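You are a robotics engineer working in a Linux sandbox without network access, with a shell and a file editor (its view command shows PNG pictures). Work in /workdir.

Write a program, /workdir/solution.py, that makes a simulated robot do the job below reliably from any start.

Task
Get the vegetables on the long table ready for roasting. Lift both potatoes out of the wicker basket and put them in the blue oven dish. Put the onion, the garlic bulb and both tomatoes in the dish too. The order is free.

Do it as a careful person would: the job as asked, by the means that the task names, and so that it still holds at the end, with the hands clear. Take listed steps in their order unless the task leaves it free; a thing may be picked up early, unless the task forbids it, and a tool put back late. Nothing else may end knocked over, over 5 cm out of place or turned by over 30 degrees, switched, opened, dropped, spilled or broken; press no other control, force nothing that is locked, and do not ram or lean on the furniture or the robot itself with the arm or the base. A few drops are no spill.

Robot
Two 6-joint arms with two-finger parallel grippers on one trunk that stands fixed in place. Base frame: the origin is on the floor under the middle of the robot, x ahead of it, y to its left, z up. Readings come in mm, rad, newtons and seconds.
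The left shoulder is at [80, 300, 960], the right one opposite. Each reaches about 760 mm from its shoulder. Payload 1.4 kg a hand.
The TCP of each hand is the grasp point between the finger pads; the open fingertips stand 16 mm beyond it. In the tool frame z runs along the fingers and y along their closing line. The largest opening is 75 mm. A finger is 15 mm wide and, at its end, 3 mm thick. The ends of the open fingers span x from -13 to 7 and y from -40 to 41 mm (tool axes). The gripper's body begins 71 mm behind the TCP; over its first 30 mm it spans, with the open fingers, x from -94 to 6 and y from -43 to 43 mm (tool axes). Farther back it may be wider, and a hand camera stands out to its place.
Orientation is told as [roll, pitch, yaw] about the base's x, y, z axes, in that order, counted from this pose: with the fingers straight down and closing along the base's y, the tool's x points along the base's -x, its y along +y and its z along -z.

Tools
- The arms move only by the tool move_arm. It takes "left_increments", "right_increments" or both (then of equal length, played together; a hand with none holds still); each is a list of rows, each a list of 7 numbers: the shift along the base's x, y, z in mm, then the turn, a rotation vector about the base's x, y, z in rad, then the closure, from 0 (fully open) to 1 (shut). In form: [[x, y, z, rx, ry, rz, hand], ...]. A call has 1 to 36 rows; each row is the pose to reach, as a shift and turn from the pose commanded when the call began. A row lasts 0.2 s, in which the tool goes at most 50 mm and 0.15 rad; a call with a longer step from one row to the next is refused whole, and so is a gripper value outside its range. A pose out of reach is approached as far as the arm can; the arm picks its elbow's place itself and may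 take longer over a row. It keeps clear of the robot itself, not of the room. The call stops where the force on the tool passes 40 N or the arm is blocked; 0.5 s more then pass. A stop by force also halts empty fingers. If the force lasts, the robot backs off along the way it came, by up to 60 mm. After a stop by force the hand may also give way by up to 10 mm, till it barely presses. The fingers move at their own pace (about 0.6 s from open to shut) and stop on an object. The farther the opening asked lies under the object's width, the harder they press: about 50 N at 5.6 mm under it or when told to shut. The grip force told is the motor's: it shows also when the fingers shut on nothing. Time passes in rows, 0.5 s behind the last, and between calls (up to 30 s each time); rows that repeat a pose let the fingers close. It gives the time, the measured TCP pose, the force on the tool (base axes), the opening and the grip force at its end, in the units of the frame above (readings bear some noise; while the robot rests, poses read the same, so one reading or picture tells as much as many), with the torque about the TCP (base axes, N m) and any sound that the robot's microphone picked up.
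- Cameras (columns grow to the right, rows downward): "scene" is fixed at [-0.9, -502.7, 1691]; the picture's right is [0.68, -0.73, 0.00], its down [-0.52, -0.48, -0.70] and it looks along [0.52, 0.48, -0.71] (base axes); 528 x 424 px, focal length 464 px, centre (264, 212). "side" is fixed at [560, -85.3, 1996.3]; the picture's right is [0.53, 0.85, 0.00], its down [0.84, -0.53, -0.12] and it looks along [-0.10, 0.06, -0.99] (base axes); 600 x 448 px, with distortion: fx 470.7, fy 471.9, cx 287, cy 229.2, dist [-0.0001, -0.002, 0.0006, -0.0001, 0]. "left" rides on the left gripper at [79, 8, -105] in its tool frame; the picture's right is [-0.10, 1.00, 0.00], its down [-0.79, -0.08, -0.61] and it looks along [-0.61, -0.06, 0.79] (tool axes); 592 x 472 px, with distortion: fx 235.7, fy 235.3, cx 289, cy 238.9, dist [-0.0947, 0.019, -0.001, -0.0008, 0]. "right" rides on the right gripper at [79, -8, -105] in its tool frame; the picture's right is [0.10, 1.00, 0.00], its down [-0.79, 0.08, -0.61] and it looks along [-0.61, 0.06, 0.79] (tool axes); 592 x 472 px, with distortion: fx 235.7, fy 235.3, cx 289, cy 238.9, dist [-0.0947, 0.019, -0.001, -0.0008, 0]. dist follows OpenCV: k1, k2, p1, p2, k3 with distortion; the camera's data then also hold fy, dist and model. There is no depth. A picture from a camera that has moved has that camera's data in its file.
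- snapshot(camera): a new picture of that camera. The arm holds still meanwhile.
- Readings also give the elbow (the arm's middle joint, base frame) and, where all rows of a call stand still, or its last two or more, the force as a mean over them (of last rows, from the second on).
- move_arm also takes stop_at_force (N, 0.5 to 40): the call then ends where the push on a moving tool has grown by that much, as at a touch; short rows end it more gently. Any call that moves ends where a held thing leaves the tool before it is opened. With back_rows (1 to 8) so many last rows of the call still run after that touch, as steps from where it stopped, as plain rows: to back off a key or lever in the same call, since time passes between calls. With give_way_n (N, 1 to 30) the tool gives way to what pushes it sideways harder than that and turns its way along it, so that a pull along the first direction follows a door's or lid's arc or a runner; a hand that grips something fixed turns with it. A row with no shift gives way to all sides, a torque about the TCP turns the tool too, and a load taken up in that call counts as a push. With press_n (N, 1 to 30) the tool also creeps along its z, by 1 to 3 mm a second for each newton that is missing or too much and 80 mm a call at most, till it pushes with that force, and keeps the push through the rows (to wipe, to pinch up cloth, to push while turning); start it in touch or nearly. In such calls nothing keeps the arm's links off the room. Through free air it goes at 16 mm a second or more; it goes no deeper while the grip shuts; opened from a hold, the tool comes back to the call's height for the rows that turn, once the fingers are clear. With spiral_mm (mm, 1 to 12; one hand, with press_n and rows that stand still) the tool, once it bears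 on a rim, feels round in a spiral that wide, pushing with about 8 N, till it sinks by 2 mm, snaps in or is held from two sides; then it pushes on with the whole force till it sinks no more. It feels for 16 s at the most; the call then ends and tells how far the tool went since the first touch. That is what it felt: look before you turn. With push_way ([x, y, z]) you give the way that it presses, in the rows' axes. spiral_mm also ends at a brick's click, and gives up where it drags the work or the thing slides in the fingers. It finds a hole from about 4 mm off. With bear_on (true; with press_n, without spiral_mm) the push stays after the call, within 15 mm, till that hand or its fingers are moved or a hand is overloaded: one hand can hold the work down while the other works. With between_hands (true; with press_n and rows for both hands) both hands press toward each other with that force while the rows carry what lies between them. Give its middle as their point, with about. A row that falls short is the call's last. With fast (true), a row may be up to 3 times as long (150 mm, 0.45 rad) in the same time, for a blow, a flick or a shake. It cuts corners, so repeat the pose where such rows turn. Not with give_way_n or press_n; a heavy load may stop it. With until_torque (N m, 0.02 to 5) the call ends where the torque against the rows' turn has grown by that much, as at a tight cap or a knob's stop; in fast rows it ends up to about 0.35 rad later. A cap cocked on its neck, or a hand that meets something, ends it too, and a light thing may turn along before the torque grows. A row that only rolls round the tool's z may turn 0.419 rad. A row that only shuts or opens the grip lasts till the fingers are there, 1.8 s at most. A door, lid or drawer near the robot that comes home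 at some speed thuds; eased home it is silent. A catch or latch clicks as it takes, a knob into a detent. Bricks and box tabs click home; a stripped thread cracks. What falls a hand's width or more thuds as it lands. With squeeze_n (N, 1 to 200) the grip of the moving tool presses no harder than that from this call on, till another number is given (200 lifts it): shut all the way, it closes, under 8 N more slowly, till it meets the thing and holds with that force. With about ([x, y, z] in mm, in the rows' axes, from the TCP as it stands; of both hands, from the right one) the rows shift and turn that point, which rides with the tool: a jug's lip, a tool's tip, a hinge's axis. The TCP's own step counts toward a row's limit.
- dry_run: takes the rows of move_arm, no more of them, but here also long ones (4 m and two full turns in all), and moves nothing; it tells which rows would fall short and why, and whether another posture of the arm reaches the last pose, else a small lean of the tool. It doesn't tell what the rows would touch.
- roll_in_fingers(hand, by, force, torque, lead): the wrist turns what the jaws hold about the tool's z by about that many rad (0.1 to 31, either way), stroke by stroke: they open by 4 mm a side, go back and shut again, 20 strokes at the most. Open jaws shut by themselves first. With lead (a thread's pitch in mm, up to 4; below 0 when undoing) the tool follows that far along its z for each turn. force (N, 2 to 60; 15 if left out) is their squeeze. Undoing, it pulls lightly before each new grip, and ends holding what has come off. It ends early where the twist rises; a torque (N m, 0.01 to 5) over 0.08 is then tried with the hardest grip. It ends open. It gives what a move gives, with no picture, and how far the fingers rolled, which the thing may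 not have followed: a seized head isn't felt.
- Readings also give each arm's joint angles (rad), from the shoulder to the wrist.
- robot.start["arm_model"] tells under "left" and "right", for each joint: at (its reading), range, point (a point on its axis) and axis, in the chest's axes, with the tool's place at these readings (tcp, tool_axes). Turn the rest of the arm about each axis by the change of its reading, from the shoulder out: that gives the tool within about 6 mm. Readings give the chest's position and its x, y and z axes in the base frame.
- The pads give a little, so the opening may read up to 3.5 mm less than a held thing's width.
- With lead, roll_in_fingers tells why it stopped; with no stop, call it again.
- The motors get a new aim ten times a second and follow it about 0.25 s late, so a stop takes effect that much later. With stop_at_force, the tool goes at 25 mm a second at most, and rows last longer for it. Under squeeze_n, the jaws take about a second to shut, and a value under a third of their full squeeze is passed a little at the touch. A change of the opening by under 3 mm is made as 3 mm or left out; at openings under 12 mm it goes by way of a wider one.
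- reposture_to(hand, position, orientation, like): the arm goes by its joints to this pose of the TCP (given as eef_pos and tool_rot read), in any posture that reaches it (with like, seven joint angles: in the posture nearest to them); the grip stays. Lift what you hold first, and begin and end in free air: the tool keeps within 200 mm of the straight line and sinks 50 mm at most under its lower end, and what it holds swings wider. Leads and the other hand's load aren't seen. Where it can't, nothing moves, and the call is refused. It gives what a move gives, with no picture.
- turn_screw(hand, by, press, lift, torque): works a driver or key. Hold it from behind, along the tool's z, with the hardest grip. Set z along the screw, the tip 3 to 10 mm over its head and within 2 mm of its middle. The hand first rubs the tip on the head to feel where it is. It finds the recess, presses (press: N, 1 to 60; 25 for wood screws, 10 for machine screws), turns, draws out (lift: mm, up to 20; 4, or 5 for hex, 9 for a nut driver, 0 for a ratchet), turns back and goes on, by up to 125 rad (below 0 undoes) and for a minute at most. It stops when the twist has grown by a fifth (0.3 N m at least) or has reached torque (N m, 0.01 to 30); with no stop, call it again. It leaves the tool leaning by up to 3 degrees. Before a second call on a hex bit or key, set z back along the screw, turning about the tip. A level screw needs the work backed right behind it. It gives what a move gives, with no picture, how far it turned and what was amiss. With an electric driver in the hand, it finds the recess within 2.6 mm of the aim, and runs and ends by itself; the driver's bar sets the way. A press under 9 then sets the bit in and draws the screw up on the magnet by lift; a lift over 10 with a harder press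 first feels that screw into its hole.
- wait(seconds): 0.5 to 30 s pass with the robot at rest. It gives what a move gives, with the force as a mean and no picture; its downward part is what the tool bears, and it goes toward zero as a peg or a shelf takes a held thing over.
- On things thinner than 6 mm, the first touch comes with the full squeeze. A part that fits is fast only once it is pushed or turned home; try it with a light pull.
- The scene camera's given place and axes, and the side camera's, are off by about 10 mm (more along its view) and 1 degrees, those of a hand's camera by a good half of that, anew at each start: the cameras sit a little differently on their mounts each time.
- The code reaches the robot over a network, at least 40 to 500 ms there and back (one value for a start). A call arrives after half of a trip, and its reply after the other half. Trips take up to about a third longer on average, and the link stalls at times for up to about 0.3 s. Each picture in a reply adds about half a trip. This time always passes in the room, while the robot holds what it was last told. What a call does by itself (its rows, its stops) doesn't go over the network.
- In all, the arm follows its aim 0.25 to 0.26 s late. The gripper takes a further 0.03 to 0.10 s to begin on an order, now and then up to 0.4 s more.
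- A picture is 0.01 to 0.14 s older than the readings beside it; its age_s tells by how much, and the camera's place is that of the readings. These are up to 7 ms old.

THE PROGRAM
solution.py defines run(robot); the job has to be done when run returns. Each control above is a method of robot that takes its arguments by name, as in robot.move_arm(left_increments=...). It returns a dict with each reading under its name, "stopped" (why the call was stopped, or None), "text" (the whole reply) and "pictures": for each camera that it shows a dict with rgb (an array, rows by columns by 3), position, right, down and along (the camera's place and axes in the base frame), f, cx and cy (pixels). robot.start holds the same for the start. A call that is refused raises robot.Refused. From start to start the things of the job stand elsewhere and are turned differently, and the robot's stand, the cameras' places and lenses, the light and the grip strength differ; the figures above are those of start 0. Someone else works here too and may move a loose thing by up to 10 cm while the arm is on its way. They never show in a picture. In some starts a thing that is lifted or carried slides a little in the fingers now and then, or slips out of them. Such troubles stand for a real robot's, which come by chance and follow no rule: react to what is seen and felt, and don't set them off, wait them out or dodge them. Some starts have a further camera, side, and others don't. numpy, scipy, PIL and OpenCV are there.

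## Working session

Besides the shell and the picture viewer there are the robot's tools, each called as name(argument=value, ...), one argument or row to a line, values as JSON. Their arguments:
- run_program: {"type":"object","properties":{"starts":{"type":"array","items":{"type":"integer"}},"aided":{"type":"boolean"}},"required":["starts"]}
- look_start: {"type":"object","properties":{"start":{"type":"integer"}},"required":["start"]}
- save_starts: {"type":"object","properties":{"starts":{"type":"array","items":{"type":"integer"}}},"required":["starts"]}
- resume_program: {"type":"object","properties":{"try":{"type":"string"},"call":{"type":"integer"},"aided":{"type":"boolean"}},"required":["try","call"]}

Start 0 reads:
t: 0.0
left_eef_pos: [305.6, 299.9, 883.9]
left_tool_rot: [0.005, 0.0, -0.011]
left_ft_force: [0.3, -0.1, -0.1]
left_moment: [-0.01, -0.01, -0.03]
left_grip_width: 75.2
left_grip_force: 0.0
left_joint angles: [0.005, 0.14, 0.0, 2.066, 0.935, 1.576, -0.005]
left_elbow: [117.2, 300.1, 1221.1]
right_eef_pos: [305.4, -299.6, 884.3]
right_tool_rot: [0.006, 0.0, 0.004]
right_ft_force: [0.0, -1.0, -0.2]
right_moment: [0.04, -0.02, 0.01]
right_grip_width: 75.2
right_grip_force: 0.1
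right_joint angles: [-0.002, 0.14, 0.0, 2.066, 0.935, 1.566, -0.005]
right_elbow: [116.9, -300.0, 1221.0]
chest position: [-0.1, 0.2, 960.1]
chest axes: [[1.0, 0.0, 0.0], [0.0, 1.0, 0.0], [0.0, 0.0, 1.0]]
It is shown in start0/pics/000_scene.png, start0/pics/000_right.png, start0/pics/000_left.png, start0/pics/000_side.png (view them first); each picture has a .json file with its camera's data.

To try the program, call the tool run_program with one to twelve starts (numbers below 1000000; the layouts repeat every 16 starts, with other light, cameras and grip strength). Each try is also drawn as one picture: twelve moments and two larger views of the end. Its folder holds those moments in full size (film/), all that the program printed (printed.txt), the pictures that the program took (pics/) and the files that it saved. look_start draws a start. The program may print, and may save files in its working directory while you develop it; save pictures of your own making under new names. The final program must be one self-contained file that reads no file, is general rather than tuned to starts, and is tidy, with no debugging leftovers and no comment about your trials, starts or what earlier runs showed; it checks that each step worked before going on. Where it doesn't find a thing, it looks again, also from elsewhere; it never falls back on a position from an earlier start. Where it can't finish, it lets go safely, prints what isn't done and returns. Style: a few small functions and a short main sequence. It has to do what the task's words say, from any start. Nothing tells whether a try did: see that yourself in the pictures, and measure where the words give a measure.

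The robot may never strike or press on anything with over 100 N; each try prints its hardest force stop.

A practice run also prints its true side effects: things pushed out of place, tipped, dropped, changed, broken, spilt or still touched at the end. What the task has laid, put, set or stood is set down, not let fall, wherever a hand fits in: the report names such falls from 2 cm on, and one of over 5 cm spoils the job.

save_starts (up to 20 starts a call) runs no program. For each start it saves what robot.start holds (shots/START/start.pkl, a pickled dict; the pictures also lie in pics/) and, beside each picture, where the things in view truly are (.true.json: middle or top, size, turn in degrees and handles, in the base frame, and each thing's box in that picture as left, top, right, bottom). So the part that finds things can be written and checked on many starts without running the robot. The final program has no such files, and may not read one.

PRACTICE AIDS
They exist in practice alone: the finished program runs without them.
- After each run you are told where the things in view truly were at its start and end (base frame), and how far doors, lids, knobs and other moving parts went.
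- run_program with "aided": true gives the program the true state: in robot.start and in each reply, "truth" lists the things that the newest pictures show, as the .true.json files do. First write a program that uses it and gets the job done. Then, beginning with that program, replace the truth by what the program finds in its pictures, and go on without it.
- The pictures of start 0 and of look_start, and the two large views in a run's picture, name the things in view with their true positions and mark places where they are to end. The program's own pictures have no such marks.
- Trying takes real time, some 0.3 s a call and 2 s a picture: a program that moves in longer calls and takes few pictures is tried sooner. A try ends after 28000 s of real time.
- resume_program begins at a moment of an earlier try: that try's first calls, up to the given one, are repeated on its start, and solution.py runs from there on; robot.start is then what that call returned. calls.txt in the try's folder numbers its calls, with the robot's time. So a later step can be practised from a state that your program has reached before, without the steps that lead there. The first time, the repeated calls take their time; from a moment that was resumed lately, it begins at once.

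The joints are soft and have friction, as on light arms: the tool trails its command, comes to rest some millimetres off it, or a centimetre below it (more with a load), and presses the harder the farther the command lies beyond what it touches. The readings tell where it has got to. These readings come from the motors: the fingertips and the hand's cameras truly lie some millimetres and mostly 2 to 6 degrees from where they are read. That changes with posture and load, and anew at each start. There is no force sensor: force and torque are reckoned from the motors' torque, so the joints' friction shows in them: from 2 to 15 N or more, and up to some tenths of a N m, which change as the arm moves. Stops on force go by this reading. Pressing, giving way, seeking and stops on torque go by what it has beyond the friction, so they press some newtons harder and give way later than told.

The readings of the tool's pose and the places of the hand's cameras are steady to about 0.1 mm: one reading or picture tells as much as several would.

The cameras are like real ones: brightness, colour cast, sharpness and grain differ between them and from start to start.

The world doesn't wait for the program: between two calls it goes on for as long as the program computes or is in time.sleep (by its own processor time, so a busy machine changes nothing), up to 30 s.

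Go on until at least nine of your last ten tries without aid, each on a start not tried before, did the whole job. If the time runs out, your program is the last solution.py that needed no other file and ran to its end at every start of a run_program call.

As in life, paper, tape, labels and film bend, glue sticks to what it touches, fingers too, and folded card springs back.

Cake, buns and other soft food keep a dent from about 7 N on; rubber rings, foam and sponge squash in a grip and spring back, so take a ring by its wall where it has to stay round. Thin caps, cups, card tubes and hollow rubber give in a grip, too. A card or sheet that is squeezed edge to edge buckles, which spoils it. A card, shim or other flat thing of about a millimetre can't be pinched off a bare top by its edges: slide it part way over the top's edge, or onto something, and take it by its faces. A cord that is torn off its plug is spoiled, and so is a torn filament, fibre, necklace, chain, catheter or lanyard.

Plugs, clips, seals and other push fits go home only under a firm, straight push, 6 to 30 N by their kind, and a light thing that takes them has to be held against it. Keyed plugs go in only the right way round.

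```bash
cd /workdir; ls -laR . | head -50; cat start0/pics/*.json; nproc; free -g; python3 -V; python3 -c "import cv2, scipy, numpy; print(cv2.__version__, scipy.__version__, numpy.__version__)"; pip list 2>/dev/null
```

```text
.:
total 16
drwxr-xr-x  4 agent agent 4096 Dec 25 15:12 .
drwxr-xr-x 22 root  root  4096 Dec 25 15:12 ..
drwxr-xr-x  2 agent agent 4096 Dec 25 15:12 pics
drwxr-xr-x  3 agent agent 4096 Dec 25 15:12 start0

./pics:
total 8
drwxr-xr-x 2 agent agent 4096 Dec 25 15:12 .
drwxr-xr-x 4 agent agent 4096 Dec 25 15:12 ..

./start0:
total 12
drwxr-xr-x 3 agent agent 4096 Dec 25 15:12 .
drwxr-xr-x 4 agent agent 4096 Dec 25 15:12 ..
drwxr-xr-x 2 agent agent 4096 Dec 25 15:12 pics

./start0/pics:
total 1728
drwxr-xr-x 2 agent agent   4096 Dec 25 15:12 .
drwxr-xr-x 3 agent agent   4096 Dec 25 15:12 ..
-rw-r--r-- 1 agent agent    272 Jan  1  1970 000_left.json
-rw-r--r-- 1 agent agent 461749 Jan  1  1970 000_left.png
-rw-r--r-- 1 agent agent    274 Jan  1  1970 000_right.json
-rw-r--r-- 1 agent agent 411749 Jan  1  1970 000_right.png
-rw-r--r-- 1 agent agent    194 Jan  1  1970 000_scene.json
-rw-r--r-- 1 agent agent 433663 Jan  1  1970 000_scene.png
-rw-r--r-- 1 agent agent    274 Jan  1  1970 000_side.json
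-rw-r--r-- 1 agent agent 430686 Jan  1  1970 000_side.png
{"position": [226.3, 308.0, 988.5], "right": [0.1075, 0.9942, 0.0041], "down": [0.786, -0.0875, 0.612], "along": [0.6088, -0.0626, -0.7908], "f": 235.7, "cx": 289.0, "cy": 238.9, "fy": 235.3, "dist": [-0.0947, 0.019, -0.001, -0.0008, 0], "model": "radial", "age_s": 0.107}{"position": [225.9, -308.2, 988.6], "right": [-0.1015, 0.9948, 0.0044], "down": [0.7873, 0.0775, 0.6117], "along": [0.6082, 0.0655, -0.7911], "f": 235.7, "cx": 289.0, "cy": 238.9, "fy": 235.3, "dist": [-0.0947, 0.019, -0.001, -0.0008, 0], "model": "radial", "age_s": 0.104}{"position": [-0.9, -502.7, 1691.0], "right": [0.678, -0.735, 0.0], "down": [-0.5235, -0.4829, -0.7019], "along": [0.5159, 0.4759, -0.7122], "f": 464.1, "cx": 264.0, "cy": 212.0, "age_s": 0.095}{"position": [560.0, -85.3, 1996.3], "right": [0.5326, 0.8464, 0.0], "down": [0.8402, -0.5287, -0.1204], "along": [-0.1019, 0.0641, -0.9927], "f": 470.7, "cx": 287.0, "cy": 229.2, "fy": 471.9, "dist": [-0.0001, -0.002, 0.0006, -0.0001, 0], "model": "radial", "age_s": 0.097}2
               total        used        free      shared  buff/cache   available
Mem:               3           0           3           0           0           3
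Swap:              0           0           0
Python 3.13.15
4.12.0 1.16.1 2.3.5
```

View /workdir/start0/pics/000_scene.png

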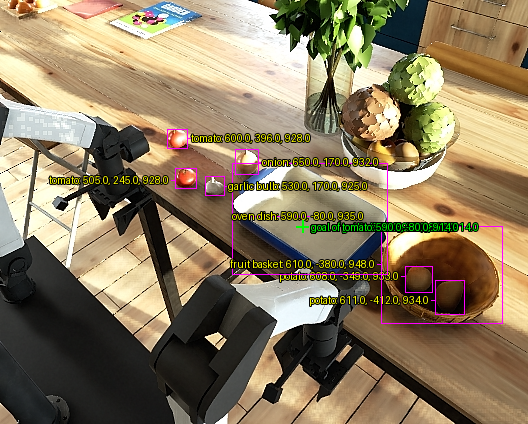

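View /workdir/start0/pics/000_side.png

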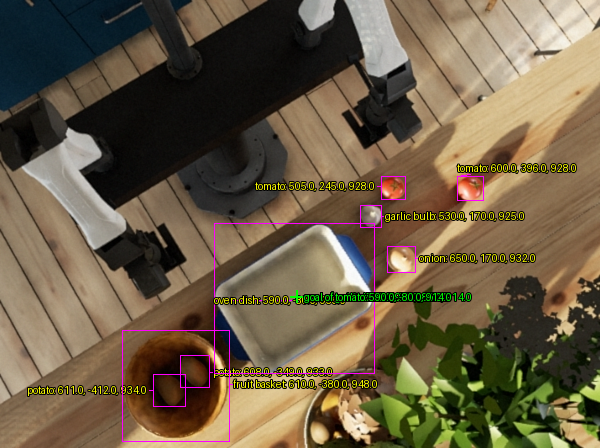

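View /workdir/start0/pics/000_left.png

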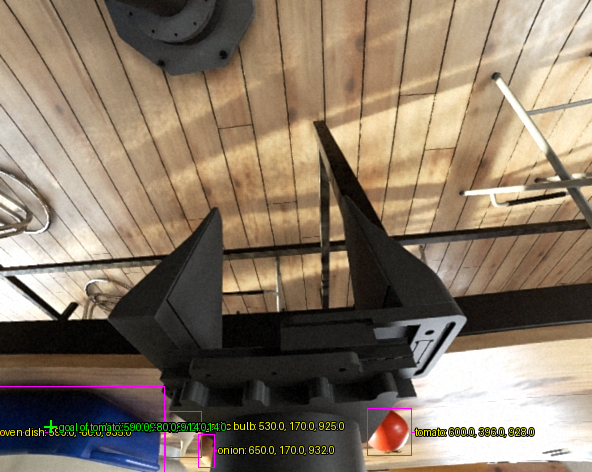

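View /workdir/start0/pics/000_right.png

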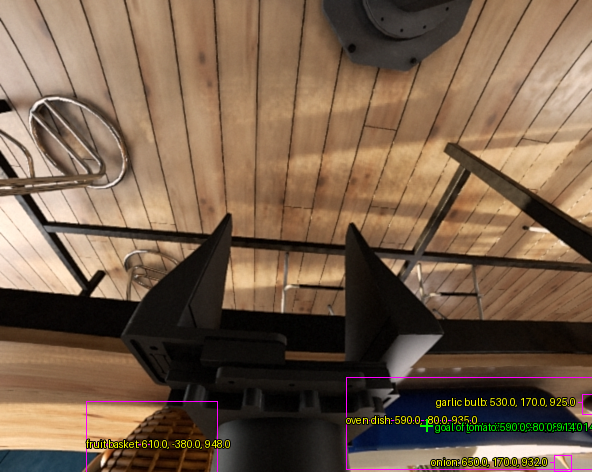

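save_starts(
  starts=[0,1,2,3,4,5,6,7,8,9,10,11,12,13,14,15,16,17,18,19],
)

```text
shots/0: start.pkl, pics/000_scene.true.json, pics/000_right.true.json, pics/000_left.true.json, pics/000_side.true.json
shots/1: start.pkl, pics/000_scene.true.json, pics/000_right.true.json, pics/000_left.true.json, pics/000_side.true.json
shots/2: start.pkl, pics/000_scene.true.json, pics/000_right.true.json, pics/000_left.true.json, pics/000_side.true.json
shots/3: start.pkl, pics/000_scene.true.json, pics/000_right.true.json, pics/000_left.true.json, pics/000_side.true.json
shots/4: start.pkl, pics/000_scene.true.json, pics/000_right.true.json, pics/000_left.true.json, pics/000_side.true.json
shots/5: start.pkl, pics/000_scene.true.json, pics/000_right.true.json, pics/000_left.true.json, pics/000_side.true.json
shots/6: start.pkl, pics/000_scene.true.json, pics/000_right.true.json, pics/000_left.true.json, pics/000_side.true.json
shots/7: start.pkl, pics/000_scene.true.json, pics/000_right.true.json, pics/000_left.true.json, pics/000_side.true.json
shots/8: start.pkl, pics/000_scene.true.json, pics/000_right.true.json, pics/000_left.true.json, pics/000_side.true.json
shots/9: start.pkl, pics/000_scene.true.json, pics/000_right.true.json, pics/000_left.true.json, pics/000_side.true.json
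shots/10: start.pkl, pics/000_scene.true.json, pics/000_right.true.json, pics/000_left.true.json, pics/000_side.true.json
shots/11: start.pkl, pics/000_scene.true.json, pics/000_right.true.json, pics/000_left.true.json, pics/000_side.true.json
shots/12: start.pkl, pics/000_scene.true.json, pics/000_right.true.json, pics/000_left.true.json, pics/000_side.true.json
shots/13: start.pkl, pics/000_scene.true.json, pics/000_right.true.json, pics/000_left.true.json, pics/000_side.true.json
shots/14: start.pkl, pics/000_scene.true.json, pics/000_right.true.json, pics/000_left.true.json, pics/000_side.true.json
shots/15: start.pkl, pics/000_scene.true.json, pics/000_right.true.json, pics/000_left.true.json, pics/000_side.true.json
shots/16: start.pkl, pics/000_scene.true.json, pics/000_right.true.json, pics/000_left.true.json, pics/000_side.true.json
shots/17: start.pkl, pics/000_scene.true.json, pics/000_right.true.json, pics/000_left.true.json, pics/000_side.true.json
shots/18: start.pkl, pics/000_scene.true.json, pics/000_right.true.json, pics/000_left.true.json, pics/000_side.true.json
shots/19: start.pkl, pics/000_scene.true.json, pics/000_right.true.json, pics/000_left.true.json, pics/000_side.true.json
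```

```bash
cd /workdir; ls shots/0/pics; cat shots/0/pics/000_scene.true.json; python3 -c "
import pickle,pprint
import numpy as np
np.set_printoptions(precision=3,suppress=True,linewidth=200)
d=pickle.load(open('shots/0/start.pkl','rb'))
for k,v in d.items():
    if k=='pictures':
        for c,p in v.items(): print(c,{a:(b.shape if a=='rgb' else b) for a,b in p.items()})
    else: print(k, end=': '); pprint.pprint(v,width=200)
"
```

```text
000_left.json
000_left.png
000_left.true.json
000_right.json
000_right.png
000_right.true.json
000_scene.json
000_scene.png
000_scene.true.json
000_side.json
000_side.png
000_side.true.json
{"time_s": 0.0, "things": [{"name": "potato", "centre": [608.0, -349.0, 933.0], "size": [75.0, 50.0, 44.0], "yaw": 176.0, "tilt": 2, "foot_top_z": [910.0, 956.0], "box": [405, 266, 432, 292]}, {"name": "oven dish", "centre": [590.0, -80.0, 935.0], "size": [350.0, 220.0, 60.0], "yaw": -90.0, "tilt": 0, "foot_top_z": [905.0, 965.0], "handles": [[590.0, 87.0, 961.0], [590.0, -247.0, 961.0]], "box": [232, 163, 387, 274]}, {"name": "potato", "centre": [611.0, -412.0, 934.0], "size": [76.0, 50.0, 44.0], "yaw": 177.0, "tilt": 6, "foot_top_z": [909.0, 958.0], "box": [435, 280, 464, 314]}, {"name": "onion", "centre": [650.0, 170.0, 932.0], "size": [60.0, 61.0, 54.0], "yaw": 180.0, "tilt": 0, "foot_top_z": [905.0, 959.0], "box": [235, 149, 258, 174]}, {"name": "garlic bulb", "centre": [530.0, 170.0, 925.0], "size": [49.0, 49.0, 40.0], "yaw": 180.0, "tilt": 0, "foot_top_z": [905.0, 945.0], "box": [205, 176, 224, 195]}, {"name": "tomato", "centre": [600.0, 396.0, 928.0], "size": [55.0, 54.0, 46.0], "yaw": -2.0, "tilt": 0, "foot_top_z": [905.0, 951.0], "box": [167, 129, 187, 148]}, {"name": "tomato", "centre": [505.0, 245.0, 928.0], "size": [55.0, 55.0, 46.0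], "yaw": -56.0, "tilt": 0, "foot_top_z": [905.0, 951.0], "box": [175, 168, 196, 188]}, {"name": "fruit basket", "centre": [610.0, -380.0, 948.0], "size": [208.0, 203.0, 87.0], "yaw": 180.0, "tilt": 0, "foot_top_z": [905.0, 992.0], "box": [381, 226, 502, 323]}]}stopped: None
text: ('t: 0.0\n'
 'left_eef_pos: [305.6, 299.9, 883.9]\n'
 'left_tool_rot: [0.005, 0.0, -0.011]\n'
 'left_ft_force: [0.3, -0.1, -0.1]\n'
 'left_moment: [-0.01, -0.01, -0.03]\n'
 'left_grip_width: 75.2\n'
 'left_grip_force: 0.0\n'
 'left_joint angles: [0.005, 0.14, 0.0, 2.066, 0.935, 1.576, -0.005]\n'
 'left_elbow: [117.2, 300.1, 1221.1]\n'
 'right_eef_pos: [305.4, -299.6, 884.3]\n'
 'right_tool_rot: [0.006, 0.0, 0.004]\n'
 'right_ft_force: [0.0, -1.0, -0.2]\n'
 'right_moment: [0.04, -0.02, 0.01]\n'
 'right_grip_width: 75.2\n'
 'right_grip_force: 0.1\n'
 'right_joint angles: [-0.002, 0.14, 0.0, 2.066, 0.935, 1.566, -0.005]\n'
 'right_elbow: [116.9, -300.0, 1221.0]\n'
 'chest position: [-0.1, 0.2, 960.1]\n'
 'chest axes: [[1.0, 0.0, 0.0], [0.0, 1.0, 0.0], [0.0, 0.0, 1.0]]')
t: 0.0
left_eef_pos: [305.6, 299.9, 883.9]
left_tool_rot: [0.005, 0.0, -0.011]
left_ft_force: [0.3, -0.1, -0.1]
left_moment: [-0.01, -0.01, -0.03]
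left_grip_width: 75.2
left_grip_force: 0.0
left_joint angles: [0.005, 0.14, 0.0, 2.066, 0.935, 1.576, -0.005]
left_elbow: [117.2, 300.1, 1221.1]
right_eef_pos: [305.4, -299.6, 884.3]
right_tool_rot: [0.006, 0.0, 0.004]
right_ft_force: [0.0, -1.0, -0.2]
right_moment: [0.04, -0.02, 0.01]
right_grip_width: 75.2
right_grip_force: 0.1
right_joint angles: [-0.002, 0.14, 0.0, 2.066, 0.935, 1.566, -0.005]
right_elbow: [116.9, -300.0, 1221.0]
chest position: [-0.1, 0.2, 960.1]
chest axes: [[1.0, 0.0, 0.0], [0.0, 1.0, 0.0], [0.0, 0.0, 1.0]]
scene {'position': array([  -0.9, -502.7, 1691. ]), 'right': array([ 0.678, -0.735,  0.   ]), 'down': array([-0.523, -0.483, -0.702]), 'along': array([ 0.516,  0.476, -0.712]), 'f': 464.1, 'cx': 264.0, 'cy': 212.0, 'age_s': 0.095, 'rgb': (424, 528, 3)}
right {'position': array([ 225.9, -308.2,  988.6]), 'right': array([-0.102,  0.995,  0.004]), 'down': array([0.787, 0.077, 0.612]), 'along': array([ 0.608,  0.066, -0.791]), 'f': 235.7, 'cx': 289.0, 'cy': 238.9, 'fy': 235.3, 'dist': array([-0.095,  0.019, -0.001, -0.001,  0.   ]), 'model': 'radial', 'age_s': 0.104, 'rgb': (472, 592, 3)}
left {'position': array([226.3, 308. , 988.5]), 'right': array([0.107, 0.994, 0.004]), 'down': array([ 0.786, -0.087,  0.612]), 'along': array([ 0.609, -0.063, -0.791]), 'f': 235.7, 'cx': 289.0, 'cy': 238.9, 'fy': 235.3, 'dist': array([-0.095,  0.019, -0.001, -0.001,  0.   ]), 'model': 'radial', 'age_s': 0.107, 'rgb': (472, 592, 3)}
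side {'position': array([ 560. ,  -85.3, 1996.3]), 'right': array([0.533, 0.846, 0.   ]), 'down': array([ 0.84 , -0.529, -0.12 ]), 'along': array([-0.102,  0.064, -0.993]), 'f': 470.7, 'cx': 287.0, 'cy': 229.2, 'fy': 471.9, 'dist': array([-0.   , -0.002,  0.001, -0.   ,  0.   ]), 'model': 'radial', 'age_s': 0.097, 'rgb': (448, 600, 3)}
arm_model: {'left': {'at': [0.00541, 0.1398, 0.0, 2.06647, 0.93497, 1.57638, -0.00454],
          'axis': [[0.0, 0.0, -1.0], [0.0054, 1.0, 0.0], [0.0, 0.0, 0.0], [0.0054, 1.0, 0.0], [0.0054, 1.0, 0.0], [1.0, -0.0054, 0.0003], [-0.0003, -0.0057, 1.0]],
          'point': [[60.0, 300.0, -40.9], [80.0, 299.9, 0.0], [80.0, 299.9, 0.0], [116.8, 299.7, 261.4], [349.6, 298.4, 164.3], [389.1, 298.2, 90.3], [349.6, 298.6, 55.0]],
          'range': [[-2.58309, 3.01942], [-1.53589, 2.05949], [0.0, 0.0], [0.03491, 3.05433], [-1.53589, 1.53589], [0.03491, 3.10669], [-2.05949, 2.05949]],
          'slides': [False, False, False, False, False, False, False],
          'tcp': [305.7, 299.8, -76.0],
          'tool_axes': [[-1.0, 0.0099, -0.0003], [0.0099, 0.9999, 0.0057], [0.0003, 0.0057, -1.0]]},
 'right': {'at': [-0.00087, 0.14015, 0.0, 2.06647, 0.93585, 1.56504, -0.00471],
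           'axis': [[0.0, 0.0, 1.0], [0.0009, 1.0, 0.0], [0.0, 0.0, 0.0], [0.0009, 1.0, 0.0], [0.0009, 1.0, 0.0], [-1.0, 0.0009, 0.0007], [-0.0007, 0.0058, -1.0]],
           'point': [[60.0, -300.0, -40.9], [80.0, -300.0, 0.0], [80.0, -300.0, 0.0], [116.9, -300.0, 261.4], [349.6, -300.2, 164.2], [389.1, -300.3, 90.2], [349.5, -300.1, 54.9]],
           'range': [[-2.58309, 3.01942], [-1.53589, 2.05949], [0.0, 0.0], [0.03491, 3.05433], [-1.53589, 1.53589], [0.03491, 3.10669], [-2.05949, 2.05949]],
           'slides': [False, False, False, False, False, False, False],
           'tcp': [305.4, -299.5, -76.0],
           'tool_axes': [[-1.0, -0.0038, 0.0007], [-0.0038, 1.0, 0.0058], [-0.0007, 0.0058, -1.0]]}}
```

```bash
cd /workdir; cat > tools.py <<'E'
import pickle,json,glob,os
import numpy as np, cv2
np.set_printoptions(precision=3,suppress=True,linewidth=200)
def load(s): return pickle.load(open(f'shots/{s}/start.pkl','rb'))
def truth(s):
    out={}
    for f in glob.glob(f'shots/{s}/pics/*.true.json'):
        for t in json.load(open(f))['things']:
            out[(t['name'],tuple(t['centre']))]=t
    return sorted(out.values(),key=lambda t:t['name'])
def sheet(ims,cols,path,scale=1):
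    h=max(i.shape[0] for i in ims);w=max(i.shape[1] for i in ims)
    rows=(len(ims)+cols-1)//cols
    S=np.zeros((rows*h,cols*w,3),np.uint8)
    for k,i in enumerate(ims):
        S[k//cols*h:k//cols*h+i.shape[0],k%cols*w:k%cols*w+i.shape[1]]=i
    if scale!=1:S=cv2.resize(S,None,fx=scale,fy=scale,interpolation=cv2.INTER_AREA if scale<1 else cv2.INTER_CUBIC)
    cv2.imwrite(path,S[...,::-1])
E
python3 -c "
from tools import *
for s in range(20):
    d=load(s)
    print(s,list(d['pictures']),d['left_eef_pos'],d['right_eef_pos'],d['chest position'],d['pictures']['scene']['position'],d['pictures']['scene']['along'],d['pictures']['scene']['f'], d['pictures'].get('side',{}).get('position'))
    for t in truth(s): print('    ',t['name'],t['centre'],t['size'],t['yaw'],t['tilt'],t['foot_top_z'])
os.makedirs('v',exist_ok=True)
sheet([load(s)['pictures']['scene']['rgb'] for s in range(9)],3,'v/a.png')
sheet([load(s)['pictures']['scene']['rgb'] for s in range(9,18)],3,'v/b.png')
"
```

```text
0 ['scene', 'right', 'left', 'side'] [305.6, 299.9, 883.9] [305.4, -299.6, 884.3] [-0.1, 0.2, 960.1] [  -0.9 -502.7 1691. ] [ 0.516  0.476 -0.712] 464.1 [ 560.   -85.3 1996.3]
     fruit basket [610.0, -380.0, 948.0] [208.0, 203.0, 87.0] 180.0 0 [905.0, 992.0]
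     garlic bulb [530.0, 170.0, 925.0] [49.0, 49.0, 40.0] 180.0 0 [905.0, 945.0]
     onion [650.0, 170.0, 932.0] [60.0, 61.0, 54.0] 180.0 0 [905.0, 959.0]
     oven dish [590.0, -80.0, 935.0] [350.0, 220.0, 60.0] -90.0 0 [905.0, 965.0]
     potato [608.0, -349.0, 933.0] [75.0, 50.0, 44.0] 176.0 2 [910.0, 956.0]
     potato [611.0, -412.0, 934.0] [76.0, 50.0, 44.0] 177.0 6 [909.0, 958.0]
     tomato [600.0, 396.0, 928.0] [55.0, 54.0, 46.0] -2.0 0 [905.0, 951.0]
     tomato [505.0, 245.0, 928.0] [55.0, 55.0, 46.0] -56.0 0 [905.0, 951.0]
1 ['scene', 'right', 'left', 'side'] [293.1, 378.1, 884.5] [292.4, -377.6, 884.5] [0.0, 0.0, 959.9] [ 572.2  682.5 1678.7] [-0.223 -0.65  -0.726] 385.0 [ 542.6 -239.7 1934.4]
     fruit basket [510.0, -330.0, 948.0] [208.0, 203.0, 87.0] 180.0 0 [905.0, 992.0]
     garlic bulb [430.0, 220.0, 925.0] [49.0, 49.0, 40.0] 180.0 0 [905.0, 945.0]
     onion [550.0, 220.0, 932.0] [60.0, 61.0, 54.0] 180.0 0 [905.0, 959.0]
     oven dish [490.0, -30.0, 935.0] [350.0, 220.0, 60.0] -90.0 0 [905.0, 965.0]
     potato [508.0, -299.0, 933.0] [75.0, 50.0, 44.0] 176.0 2 [910.0, 956.0]
     potato [511.0, -362.0, 934.0] [76.0, 50.0, 44.0] 177.0 6 [909.0, 958.0]
     tomato [448.0, 416.0, 928.0] [55.0, 54.0, 46.0] -173.0 0 [905.0, 951.0]
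     tomato [485.0, 318.0, 928.0] [55.0, 55.0, 46.0] 124.0 0 [905.0, 951.0]
2 ['scene', 'right', 'left', 'side'] [305.8, 302.1, 884.9] [306.5, -302.2, 884.1] [-0.0, -0.1, 960.1] [  631.1 -1203.5  2170.3] [-0.118  0.704 -0.7  ] 582.5 [ 387.   -85.6 1993.1]
     fruit basket [560.0, -330.0, 948.0] [208.0, 203.0, 87.0] 180.0 0 [905.0, 992.0]
     garlic bulb [480.0, 220.0, 925.0] [49.0, 49.0, 40.0] 180.0 0 [905.0, 945.0]
     onion [600.0, 220.0, 932.0] [60.0, 61.0, 54.0] 180.0 0 [905.0, 959.0]
     oven dish [540.0, -30.0, 935.0] [350.0, 220.0, 60.0] -90.0 0 [905.0, 965.0]
     potato [558.0, -299.0, 933.0] [75.0, 50.0, 44.0] 176.0 2 [910.0, 956.0]
     potato [561.0, -362.0, 934.0] [76.0, 50.0, 44.0] 177.0 6 [909.0, 958.0]
     tomato [523.0, 434.0, 928.0] [55.0, 54.0, 46.0] 25.0 0 [905.0, 951.0]
     tomato [414.0, 202.0, 928.0] [55.0, 55.0, 46.0] 90.0 0 [905.0, 951.0]
3 ['scene', 'right', 'left', 'side'] [291.8, 377.5, 885.0] [293.3, -377.5, 884.6] [-0.1, -0.1, 960.2] [ 593.1 -477.6 1808.6] [-0.244  0.462 -0.853] 411.4 [ 441.2  113.8 1988.8]
     fruit basket [510.0, -330.0, 948.0] [208.0, 203.0, 87.0] 180.0 0 [905.0, 992.0]
     garlic bulb [430.0, 220.0, 925.0] [49.0, 49.0, 40.0] 180.0 0 [905.0, 945.0]
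     onion [550.0, 220.0, 932.0] [60.0, 61.0, 54.0] 180.0 0 [905.0, 959.0]
     oven dish [490.0, -30.0, 935.0] [350.0, 220.0, 60.0] -90.0 0 [905.0, 965.0]
     potato [508.0, -299.0, 933.0] [75.0, 50.0, 44.0] 176.0 2 [910.0, 956.0]
     potato [511.0, -362.0, 934.0] [76.0, 50.0, 44.0] 177.0 6 [909.0, 958.0]
     tomato [499.0, 416.0, 928.0] [55.0, 54.0, 46.0] -129.0 0 [905.0, 951.0]
     tomato [430.0, 299.0, 928.0] [55.0, 55.0, 46.0] 158.0 0 [905.0, 951.0]
4 ['scene', 'right', 'left', 'side'] [292.8, 378.6, 884.8] [293.1, -376.4, 884.2] [0.1, 0.1, 959.8] [ 854.6 -817.2 1889.1] [-0.385  0.648 -0.657] 582.5 [ 348.   396.8 1977.5]
     fruit basket [510.0, -280.0, 948.0] [208.0, 203.0, 87.0] 180.0 0 [905.0, 992.0]
     garlic bulb [430.0, 270.0, 925.0] [49.0, 49.0, 40.0] 180.0 0 [905.0, 945.0]
     onion [504.0, 306.0, 932.0] [60.0, 61.0, 54.0] -177.0 0 [905.0, 959.0]
     oven dish [490.0, 20.0, 935.0] [350.0, 220.0, 60.0] -90.0 0 [905.0, 965.0]
     potato [508.0, -249.0, 933.0] [75.0, 50.0, 44.0] 176.0 2 [910.0, 956.0]
     potato [511.0, -312.0, 934.0] [76.0, 50.0, 44.0] 177.0 6 [909.0, 958.0]
     tomato [494.0, 471.0, 928.0] [55.0, 54.0, 46.0] 48.0 0 [905.0, 951.0]
     tomato [398.0, 500.0, 928.0] [55.0, 55.0, 46.0] -64.0 0 [905.0, 951.0]
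5 ['scene', 'right', 'left', 'side'] [393.6, 298.7, 892.6] [308.6, -300.3, 884.9] [0.1, 0.1, 959.9] [ 519.4  635.4 1808.8] [-0.107 -0.539 -0.835] 361.4 [ 588.6  -84.8 1974.6]
     fruit basket [610.0, -280.0, 948.0] [208.0, 203.0, 87.0] 180.0 0 [905.0, 992.0]
     garlic bulb [530.0, 270.0, 925.0] [49.0, 49.0, 40.0] 180.0 0 [905.0, 945.0]
     onion [650.0, 270.0, 932.0] [60.0, 61.0, 54.0] 180.0 0 [905.0, 959.0]
     oven dish [590.0, 20.0, 935.0] [350.0, 220.0, 60.0] -90.0 0 [905.0, 965.0]
     potato [608.0, -249.0, 933.0] [75.0, 50.0, 44.0] 176.0 2 [910.0, 956.0]
     potato [611.0, -312.0, 934.0] [76.0, 50.0, 44.0] 177.0 6 [909.0, 958.0]
     tomato [564.0, 384.0, 928.0] [55.0, 54.0, 46.0] 123.0 0 [905.0, 951.0]
     tomato [519.0, 478.0, 928.0] [55.0, 55.0, 46.0] 99.0 0 [905.0, 951.0]
6 ['scene', 'right', 'left', 'side'] [305.6, 302.0, 884.5] [306.0, -299.3, 884.0] [0.1, -0.0, 960.1] [ 840.7 -517.3 1732.8] [-0.423  0.482 -0.767] 395.6 [ 481.5  296.2 1937.1]
     fruit basket [610.0, -380.0, 948.0] [208.0, 203.0, 87.0] 180.0 0 [905.0, 992.0]
     garlic bulb [530.0, 170.0, 925.0] [49.0, 49.0, 40.0] 180.0 0 [905.0, 945.0]
     onion [650.0, 170.0, 932.0] [60.0, 61.0, 54.0] 180.0 0 [905.0, 959.0]
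     oven dish [590.0, -80.0, 935.0] [350.0, 220.0, 60.0] -90.0 0 [905.0, 965.0]
     potato [608.0, -349.0, 933.0] [75.0, 50.0, 44.0] 176.0 2 [910.0, 956.0]
     potato [611.0, -412.0, 934.0] [76.0, 50.0, 44.0] 177.0 6 [909.0, 958.0]
     tomato [606.0, 347.0, 928.0] [55.0, 54.0, 46.0] 88.0 0 [905.0, 951.0]
     tomato [497.0, 398.0, 928.0] [55.0, 55.0, 46.0] -95.0 0 [905.0, 951.0]
7 ['scene', 'right', 'left', 'side'] [309.4, 300.1, 887.2] [306.8, -302.0, 884.5] [0.0, 0.1, 960.0] [ 721.8 -641.5 1652.1] [-0.344  0.609 -0.715] 410.6 [ 323.3   16.9 1953.7]
     fruit basket [560.0, -380.0, 948.0] [208.0, 203.0, 87.0] 180.0 0 [905.0, 992.0]
     garlic bulb [480.0, 170.0, 925.0] [49.0, 49.0, 40.0] 180.0 0 [905.0, 945.0]
     onion [600.0, 170.0, 932.0] [60.0, 61.0, 54.0] 180.0 0 [905.0, 959.0]
     oven dish [540.0, -80.0, 935.0] [350.0, 220.0, 60.0] -90.0 0 [905.0, 965.0]
     potato [558.0, -349.0, 933.0] [75.0, 50.0, 44.0] 176.0 2 [910.0, 956.0]
     potato [561.0, -412.0, 934.0] [76.0, 50.0, 44.0] 177.0 6 [909.0, 958.0]
     tomato [600.0, 280.0, 928.0] [55.0, 54.0, 46.0] -180.0 0 [905.0, 951.0]
     tomato [493.0, 331.0, 928.0] [55.0, 55.0, 46.0] -63.0 0 [905.0, 951.0]
8 ['scene', 'right', 'left', 'side'] [289.0, 376.7, 886.2] [292.1, -377.3, 884.4] [0.3, -0.1, 960.0] [ 204.8 -782.1 2027.7] [ 0.146  0.613 -0.776] 577.2 [  81.8   51.6 1914.9]
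     fruit basket [510.0, -330.0, 948.0] [208.0, 203.0, 87.0] 180.0 0 [905.0, 992.0]
     garlic bulb [430.0, 220.0, 925.0] [49.0, 49.0, 40.0] 180.0 0 [905.0, 945.0]
     onion [550.0, 220.0, 932.0] [60.0, 61.0, 54.0] 180.0 0 [905.0, 959.0]
     oven dish [490.0, -30.0, 935.0] [350.0, 220.0, 60.0] -90.0 0 [905.0, 965.0]
     potato [508.0, -299.0, 933.0] [75.0, 50.0, 44.0] 176.0 2 [910.0, 956.0]
     potato [511.0, -362.0, 934.0] [76.0, 50.0, 44.0] 177.0 6 [909.0, 958.0]
     tomato [550.0, 330.0, 928.0] [55.0, 54.0, 46.0] -180.0 0 [905.0, 951.0]
     tomato [417.0, 340.0, 928.0] [55.0, 55.0, 46.0] -130.0 0 [905.0, 951.0]
9 ['scene', 'right', 'left', 'side'] [305.4, 300.1, 884.3] [307.0, -300.3, 884.4] [0.2, 0.1, 960.1] [ 649.8 -736.3 1997.4] [-0.189  0.615 -0.766] 522.6 [ 137.5  105.5 1928.7]
     fruit basket [560.0, -280.0, 948.0] [208.0, 203.0, 87.0] 180.0 0 [905.0, 992.0]
     garlic bulb [480.0, 270.0, 925.0] [49.0, 49.0, 40.0] 180.0 0 [905.0, 945.0]
     onion [520.0, 365.0, 932.0] [60.0, 61.0, 54.0] -12.0 0 [905.0, 959.0]
     oven dish [540.0, 20.0, 935.0] [350.0, 220.0, 60.0] -90.0 0 [905.0, 965.0]
     potato [558.0, -249.0, 933.0] [75.0, 50.0, 44.0] 176.0 2 [910.0, 956.0]
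     potato [561.0, -312.0, 934.0] [76.0, 50.0, 44.0] 177.0 6 [909.0, 958.0]
     tomato [600.0, 380.0, 928.0] [55.0, 54.0, 46.0] -180.0 0 [905.0, 951.0]
     tomato [472.0, 476.0, 928.0] [55.0, 55.0, 46.0] 18.0 0 [905.0, 951.0]
10 ['scene', 'right', 'left', 'side'] [306.2, 300.4, 884.5] [305.0, -298.7, 884.4] [0.1, -0.1, 959.9] [ 786.9 -611.7 1531. ] [-0.44   0.674 -0.593] 460.4 [ 476.1  342.  1944.3]
     fruit basket [560.0, -280.0, 948.0] [208.0, 203.0, 87.0] 180.0 0 [905.0, 992.0]
     garlic bulb [480.0, 270.0, 925.0] [49.0, 49.0, 40.0] 180.0 0 [905.0, 945.0]
     onion [600.0, 270.0, 932.0] [60.0, 61.0, 54.0] 180.0 0 [905.0, 959.0]
     oven dish [540.0, 20.0, 935.0] [350.0, 220.0, 60.0] -90.0 0 [905.0, 965.0]
     potato [558.0, -249.0, 933.0] [75.0, 50.0, 44.0] 176.0 2 [910.0, 956.0]
     potato [561.0, -312.0, 934.0] [76.0, 50.0, 44.0] 177.0 6 [909.0, 958.0]
     tomato [511.0, 480.0, 928.0] [55.0, 54.0, 46.0] 95.0 0 [905.0, 951.0]
     tomato [500.0, 394.0, 928.0] [55.0, 55.0, 46.0] -109.0 0 [905.0, 951.0]
11 ['scene', 'right', 'left', 'side'] [307.6, 299.6, 885.1] [306.0, -301.2, 884.6] [-0.1, -0.0, 960.1] [ 672.7 -749.4 1564.3] [-0.245  0.742 -0.624] 404.0 [ 549.5  -36.1 1987.3]
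     fruit basket [610.0, -380.0, 948.0] [208.0, 203.0, 87.0] 180.0 0 [905.0, 992.0]
     garlic bulb [530.0, 170.0, 925.0] [49.0, 49.0, 40.0] 180.0 0 [905.0, 945.0]
     onion [650.0, 170.0, 932.0] [60.0, 61.0, 54.0] 180.0 0 [905.0, 959.0]
     oven dish [590.0, -80.0, 935.0] [350.0, 220.0, 60.0] -90.0 0 [905.0, 965.0]
     potato [608.0, -349.0, 933.0] [75.0, 50.0, 44.0] 176.0 2 [910.0, 956.0]
     potato [611.0, -412.0, 934.0] [76.0, 50.0, 44.0] 177.0 6 [909.0, 958.0]
     tomato [547.0, 298.0, 928.0] [55.0, 54.0, 46.0] -102.0 0 [905.0, 951.0]
     tomato [473.0, 387.0, 928.0] [55.0, 55.0, 46.0] 96.0 0 [905.0, 951.0]
12 ['scene', 'right', 'left', 'side'] [302.5, 297.9, 887.6] [306.4, -301.1, 884.7] [-0.0, -0.0, 960.1] [ 106.5 -455.  1751.2] [ 0.398  0.477 -0.783] 416.1 [ 495.2  -18.1 1969.8]
     fruit basket [560.0, -330.0, 948.0] [208.0, 203.0, 87.0] 180.0 0 [905.0, 992.0]
     garlic bulb [480.0, 220.0, 925.0] [49.0, 49.0, 40.0] 180.0 0 [905.0, 945.0]
     onion [600.0, 220.0, 932.0] [60.0, 61.0, 54.0] 180.0 0 [905.0, 959.0]
     oven dish [540.0, -30.0, 935.0] [350.0, 220.0, 60.0] -90.0 0 [905.0, 965.0]
     potato [558.0, -299.0, 933.0] [75.0, 50.0, 44.0] 176.0 2 [910.0, 956.0]
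     potato [561.0, -362.0, 934.0] [76.0, 50.0, 44.0] 177.0 6 [909.0, 958.0]
     tomato [600.0, 330.0, 928.0] [55.0, 54.0, 46.0] -180.0 0 [905.0, 951.0]
     tomato [494.0, 401.0, 928.0] [55.0, 55.0, 46.0] 138.0 0 [905.0, 951.0]
13 ['scene', 'right', 'left', 'side'] [305.8, 302.3, 883.6] [303.2, -298.8, 884.2] [0.0, -0.1, 959.9] [ 631.6  951.5 1925.1] [-0.232 -0.668 -0.707] 544.8 [ 157.7  114.1 1954.2]
     fruit basket [560.0, -330.0, 948.0] [208.0, 203.0, 87.0] 180.0 0 [905.0, 992.0]
     garlic bulb [480.0, 220.0, 925.0] [49.0, 49.0, 40.0] 180.0 0 [905.0, 945.0]
     onion [600.0, 220.0, 932.0] [60.0, 61.0, 54.0] 180.0 0 [905.0, 959.0]
     oven dish [540.0, -30.0, 935.0] [350.0, 220.0, 60.0] -90.0 0 [905.0, 965.0]
     potato [558.0, -299.0, 933.0] [75.0, 50.0, 44.0] 176.0 2 [910.0, 956.0]
     potato [561.0, -362.0, 934.0] [76.0, 50.0, 44.0] 177.0 6 [909.0, 958.0]
     tomato [533.0, 358.0, 928.0] [55.0, 54.0, 46.0] 103.0 0 [905.0, 951.0]
     tomato [416.0, 446.0, 928.0] [55.0, 55.0, 46.0] 104.0 0 [905.0, 951.0]
14 ['scene', 'right', 'left', 'side'] [306.4, 301.2, 884.8] [304.5, -301.9, 884.2] [0.1, 0.0, 960.0] [  55.7 -560.  1685.8] [ 0.439  0.544 -0.715] 466.1 [ 365.5  139.2 1966.5]
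     fruit basket [560.0, -380.0, 948.0] [208.0, 203.0, 87.0] 180.0 0 [905.0, 992.0]
     garlic bulb [480.0, 170.0, 925.0] [49.0, 49.0, 40.0] 180.0 0 [905.0, 945.0]
     onion [600.0, 170.0, 932.0] [60.0, 61.0, 54.0] 180.0 0 [905.0, 959.0]
     oven dish [540.0, -80.0, 935.0] [350.0, 220.0, 60.0] -90.0 0 [905.0, 965.0]
     potato [558.0, -349.0, 933.0] [75.0, 50.0, 44.0] 176.0 2 [910.0, 956.0]
     potato [561.0, -412.0, 934.0] [76.0, 50.0, 44.0] 177.0 6 [909.0, 958.0]
     tomato [504.0, 369.0, 928.0] [55.0, 54.0, 46.0] -136.0 0 [905.0, 951.0]
     tomato [487.0, 242.0, 928.0] [55.0, 55.0, 46.0] 70.0 0 [905.0, 951.0]
15 ['scene', 'right', 'left', 'side'] [303.2, 297.9, 890.0] [306.6, -302.7, 884.6] [-0.1, 0.2, 959.9] [ 754.7 -590.3 1646.1] [-0.391  0.603 -0.696] 412.7 [ 391.1  -32.8 1987.5]
     fruit basket [560.0, -330.0, 948.0] [208.0, 203.0, 87.0] 180.0 0 [905.0, 992.0]
     garlic bulb [480.0, 220.0, 925.0] [49.0, 49.0, 40.0] 180.0 0 [905.0, 945.0]
     onion [600.0, 220.0, 932.0] [60.0, 61.0, 54.0] 180.0 0 [905.0, 959.0]
     oven dish [540.0, -30.0, 935.0] [350.0, 220.0, 60.0] -90.0 0 [905.0, 965.0]
     potato [558.0, -299.0, 933.0] [75.0, 50.0, 44.0] 176.0 2 [910.0, 956.0]
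     potato [561.0, -362.0, 934.0] [76.0, 50.0, 44.0] 177.0 6 [909.0, 958.0]
     tomato [540.0, 313.0, 928.0] [55.0, 54.0, 46.0] -1.0 0 [905.0, 951.0]
     tomato [487.0, 447.0, 928.0] [55.0, 55.0, 46.0] -145.0 0 [905.0, 951.0]
16 ['scene', 'right', 'left', 'side'] [306.1, 300.0, 885.1] [305.9, -300.1, 884.5] [-0.2, -0.1, 960.0] [ 335.3 -576.1 1791.9] [ 0.165  0.55  -0.819] 430.1 [ 422.1  294.4 1950.4]
     fruit basket [610.0, -380.0, 948.0] [208.0, 203.0, 87.0] 180.0 0 [905.0, 992.0]
     garlic bulb [530.0, 170.0, 925.0] [49.0, 49.0, 40.0] 180.0 0 [905.0, 945.0]
     onion [650.0, 170.0, 932.0] [60.0, 61.0, 54.0] 180.0 0 [905.0, 959.0]
     oven dish [590.0, -80.0, 935.0] [350.0, 220.0, 60.0] -90.0 0 [905.0, 965.0]
     potato [608.0, -349.0, 933.0] [75.0, 50.0, 44.0] 176.0 2 [910.0, 956.0]
     potato [611.0, -412.0, 934.0] [76.0, 50.0, 44.0] 177.0 6 [909.0, 958.0]
     tomato [600.0, 396.0, 928.0] [55.0, 54.0, 46.0] -2.0 0 [905.0, 951.0]
     tomato [505.0, 245.0, 928.0] [55.0, 55.0, 46.0] -56.0 0 [905.0, 951.0]
17 ['scene', 'right', 'left', 'side'] [292.7, 378.2, 884.3] [292.7, -378.5, 884.6] [-0.0, -0.1, 959.9] [ 195.  -545.9 1754.4] [ 0.239  0.583 -0.776] 431.0 [ 448.   -10.8 1986.9]
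     fruit basket [510.0, -330.0, 948.0] [208.0, 203.0, 87.0] 180.0 0 [905.0, 992.0]
     garlic bulb [430.0, 220.0, 925.0] [49.0, 49.0, 40.0] 180.0 0 [905.0, 945.0]
     onion [550.0, 220.0, 932.0] [60.0, 61.0, 54.0] 180.0 0 [905.0, 959.0]
     oven dish [490.0, -30.0, 935.0] [350.0, 220.0, 60.0] -90.0 0 [905.0, 965.0]
     potato [508.0, -299.0, 933.0] [75.0, 50.0, 44.0] 176.0 2 [910.0, 956.0]
     potato [511.0, -362.0, 934.0] [76.0, 50.0, 44.0] 177.0 6 [909.0, 958.0]
     tomato [448.0, 416.0, 928.0] [55.0, 54.0, 46.0] -173.0 0 [905.0, 951.0]
     tomato [485.0, 318.0, 928.0] [55.0, 55.0, 46.0] 124.0 0 [905.0, 951.0]
18 ['scene', 'right', 'left', 'side'] [305.8, 297.9, 884.6] [306.3, -299.2, 884.3] [0.0, 0.0, 960.3] [ 306.7 -623.  1708.6] [ 0.127  0.646 -0.752] 435.6 [ 518.    44.9 1995.4]
     fruit basket [560.0, -330.0, 948.0] [208.0, 203.0, 87.0] 180.0 0 [905.0, 992.0]
     garlic bulb [480.0, 220.0, 925.0] [49.0, 49.0, 40.0] 180.0 0 [905.0, 945.0]
     onion [600.0, 220.0, 932.0] [60.0, 61.0, 54.0] 180.0 0 [905.0, 959.0]
     oven dish [540.0, -30.0, 935.0] [350.0, 220.0, 60.0] -90.0 0 [905.0, 965.0]
     potato [558.0, -299.0, 933.0] [75.0, 50.0, 44.0] 176.0 2 [910.0, 956.0]
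     potato [561.0, -362.0, 934.0] [76.0, 50.0, 44.0] 177.0 6 [909.0, 958.0]
     tomato [523.0, 434.0, 928.0] [55.0, 54.0, 46.0] 25.0 0 [905.0, 951.0]
     tomato [414.0, 202.0, 928.0] [55.0, 55.0, 46.0] 90.0 0 [905.0, 951.0]
19 ['scene', 'right', 'left', 'side'] [291.7, 377.3, 885.1] [293.2, -377.8, 884.7] [-0.1, 0.0, 960.0] [ 483.5 -747.  1538.6] [-0.14   0.785 -0.603] 438.5 [ 306.2 -301.3 1925.9]
     fruit basket [510.0, -330.0, 948.0] [208.0, 203.0, 87.0] 180.0 0 [905.0, 992.0]
     garlic bulb [430.0, 220.0, 925.0] [49.0, 49.0, 40.0] 180.0 0 [905.0, 945.0]
     onion [550.0, 220.0, 932.0] [60.0, 61.0, 54.0] 180.0 0 [905.0, 959.0]
     oven dish [490.0, -30.0, 935.0] [350.0, 220.0, 60.0] -90.0 0 [905.0, 965.0]
     potato [508.0, -299.0, 933.0] [75.0, 50.0, 44.0] 176.0 2 [910.0, 956.0]
     potato [511.0, -362.0, 934.0] [76.0, 50.0, 44.0] 177.0 6 [909.0, 958.0]
     tomato [499.0, 416.0, 928.0] [55.0, 54.0, 46.0] -129.0 0 [905.0, 951.0]
     tomato [430.0, 299.0, 928.0] [55.0, 55.0, 46.0] 158.0 0 [905.0, 951.0]
```

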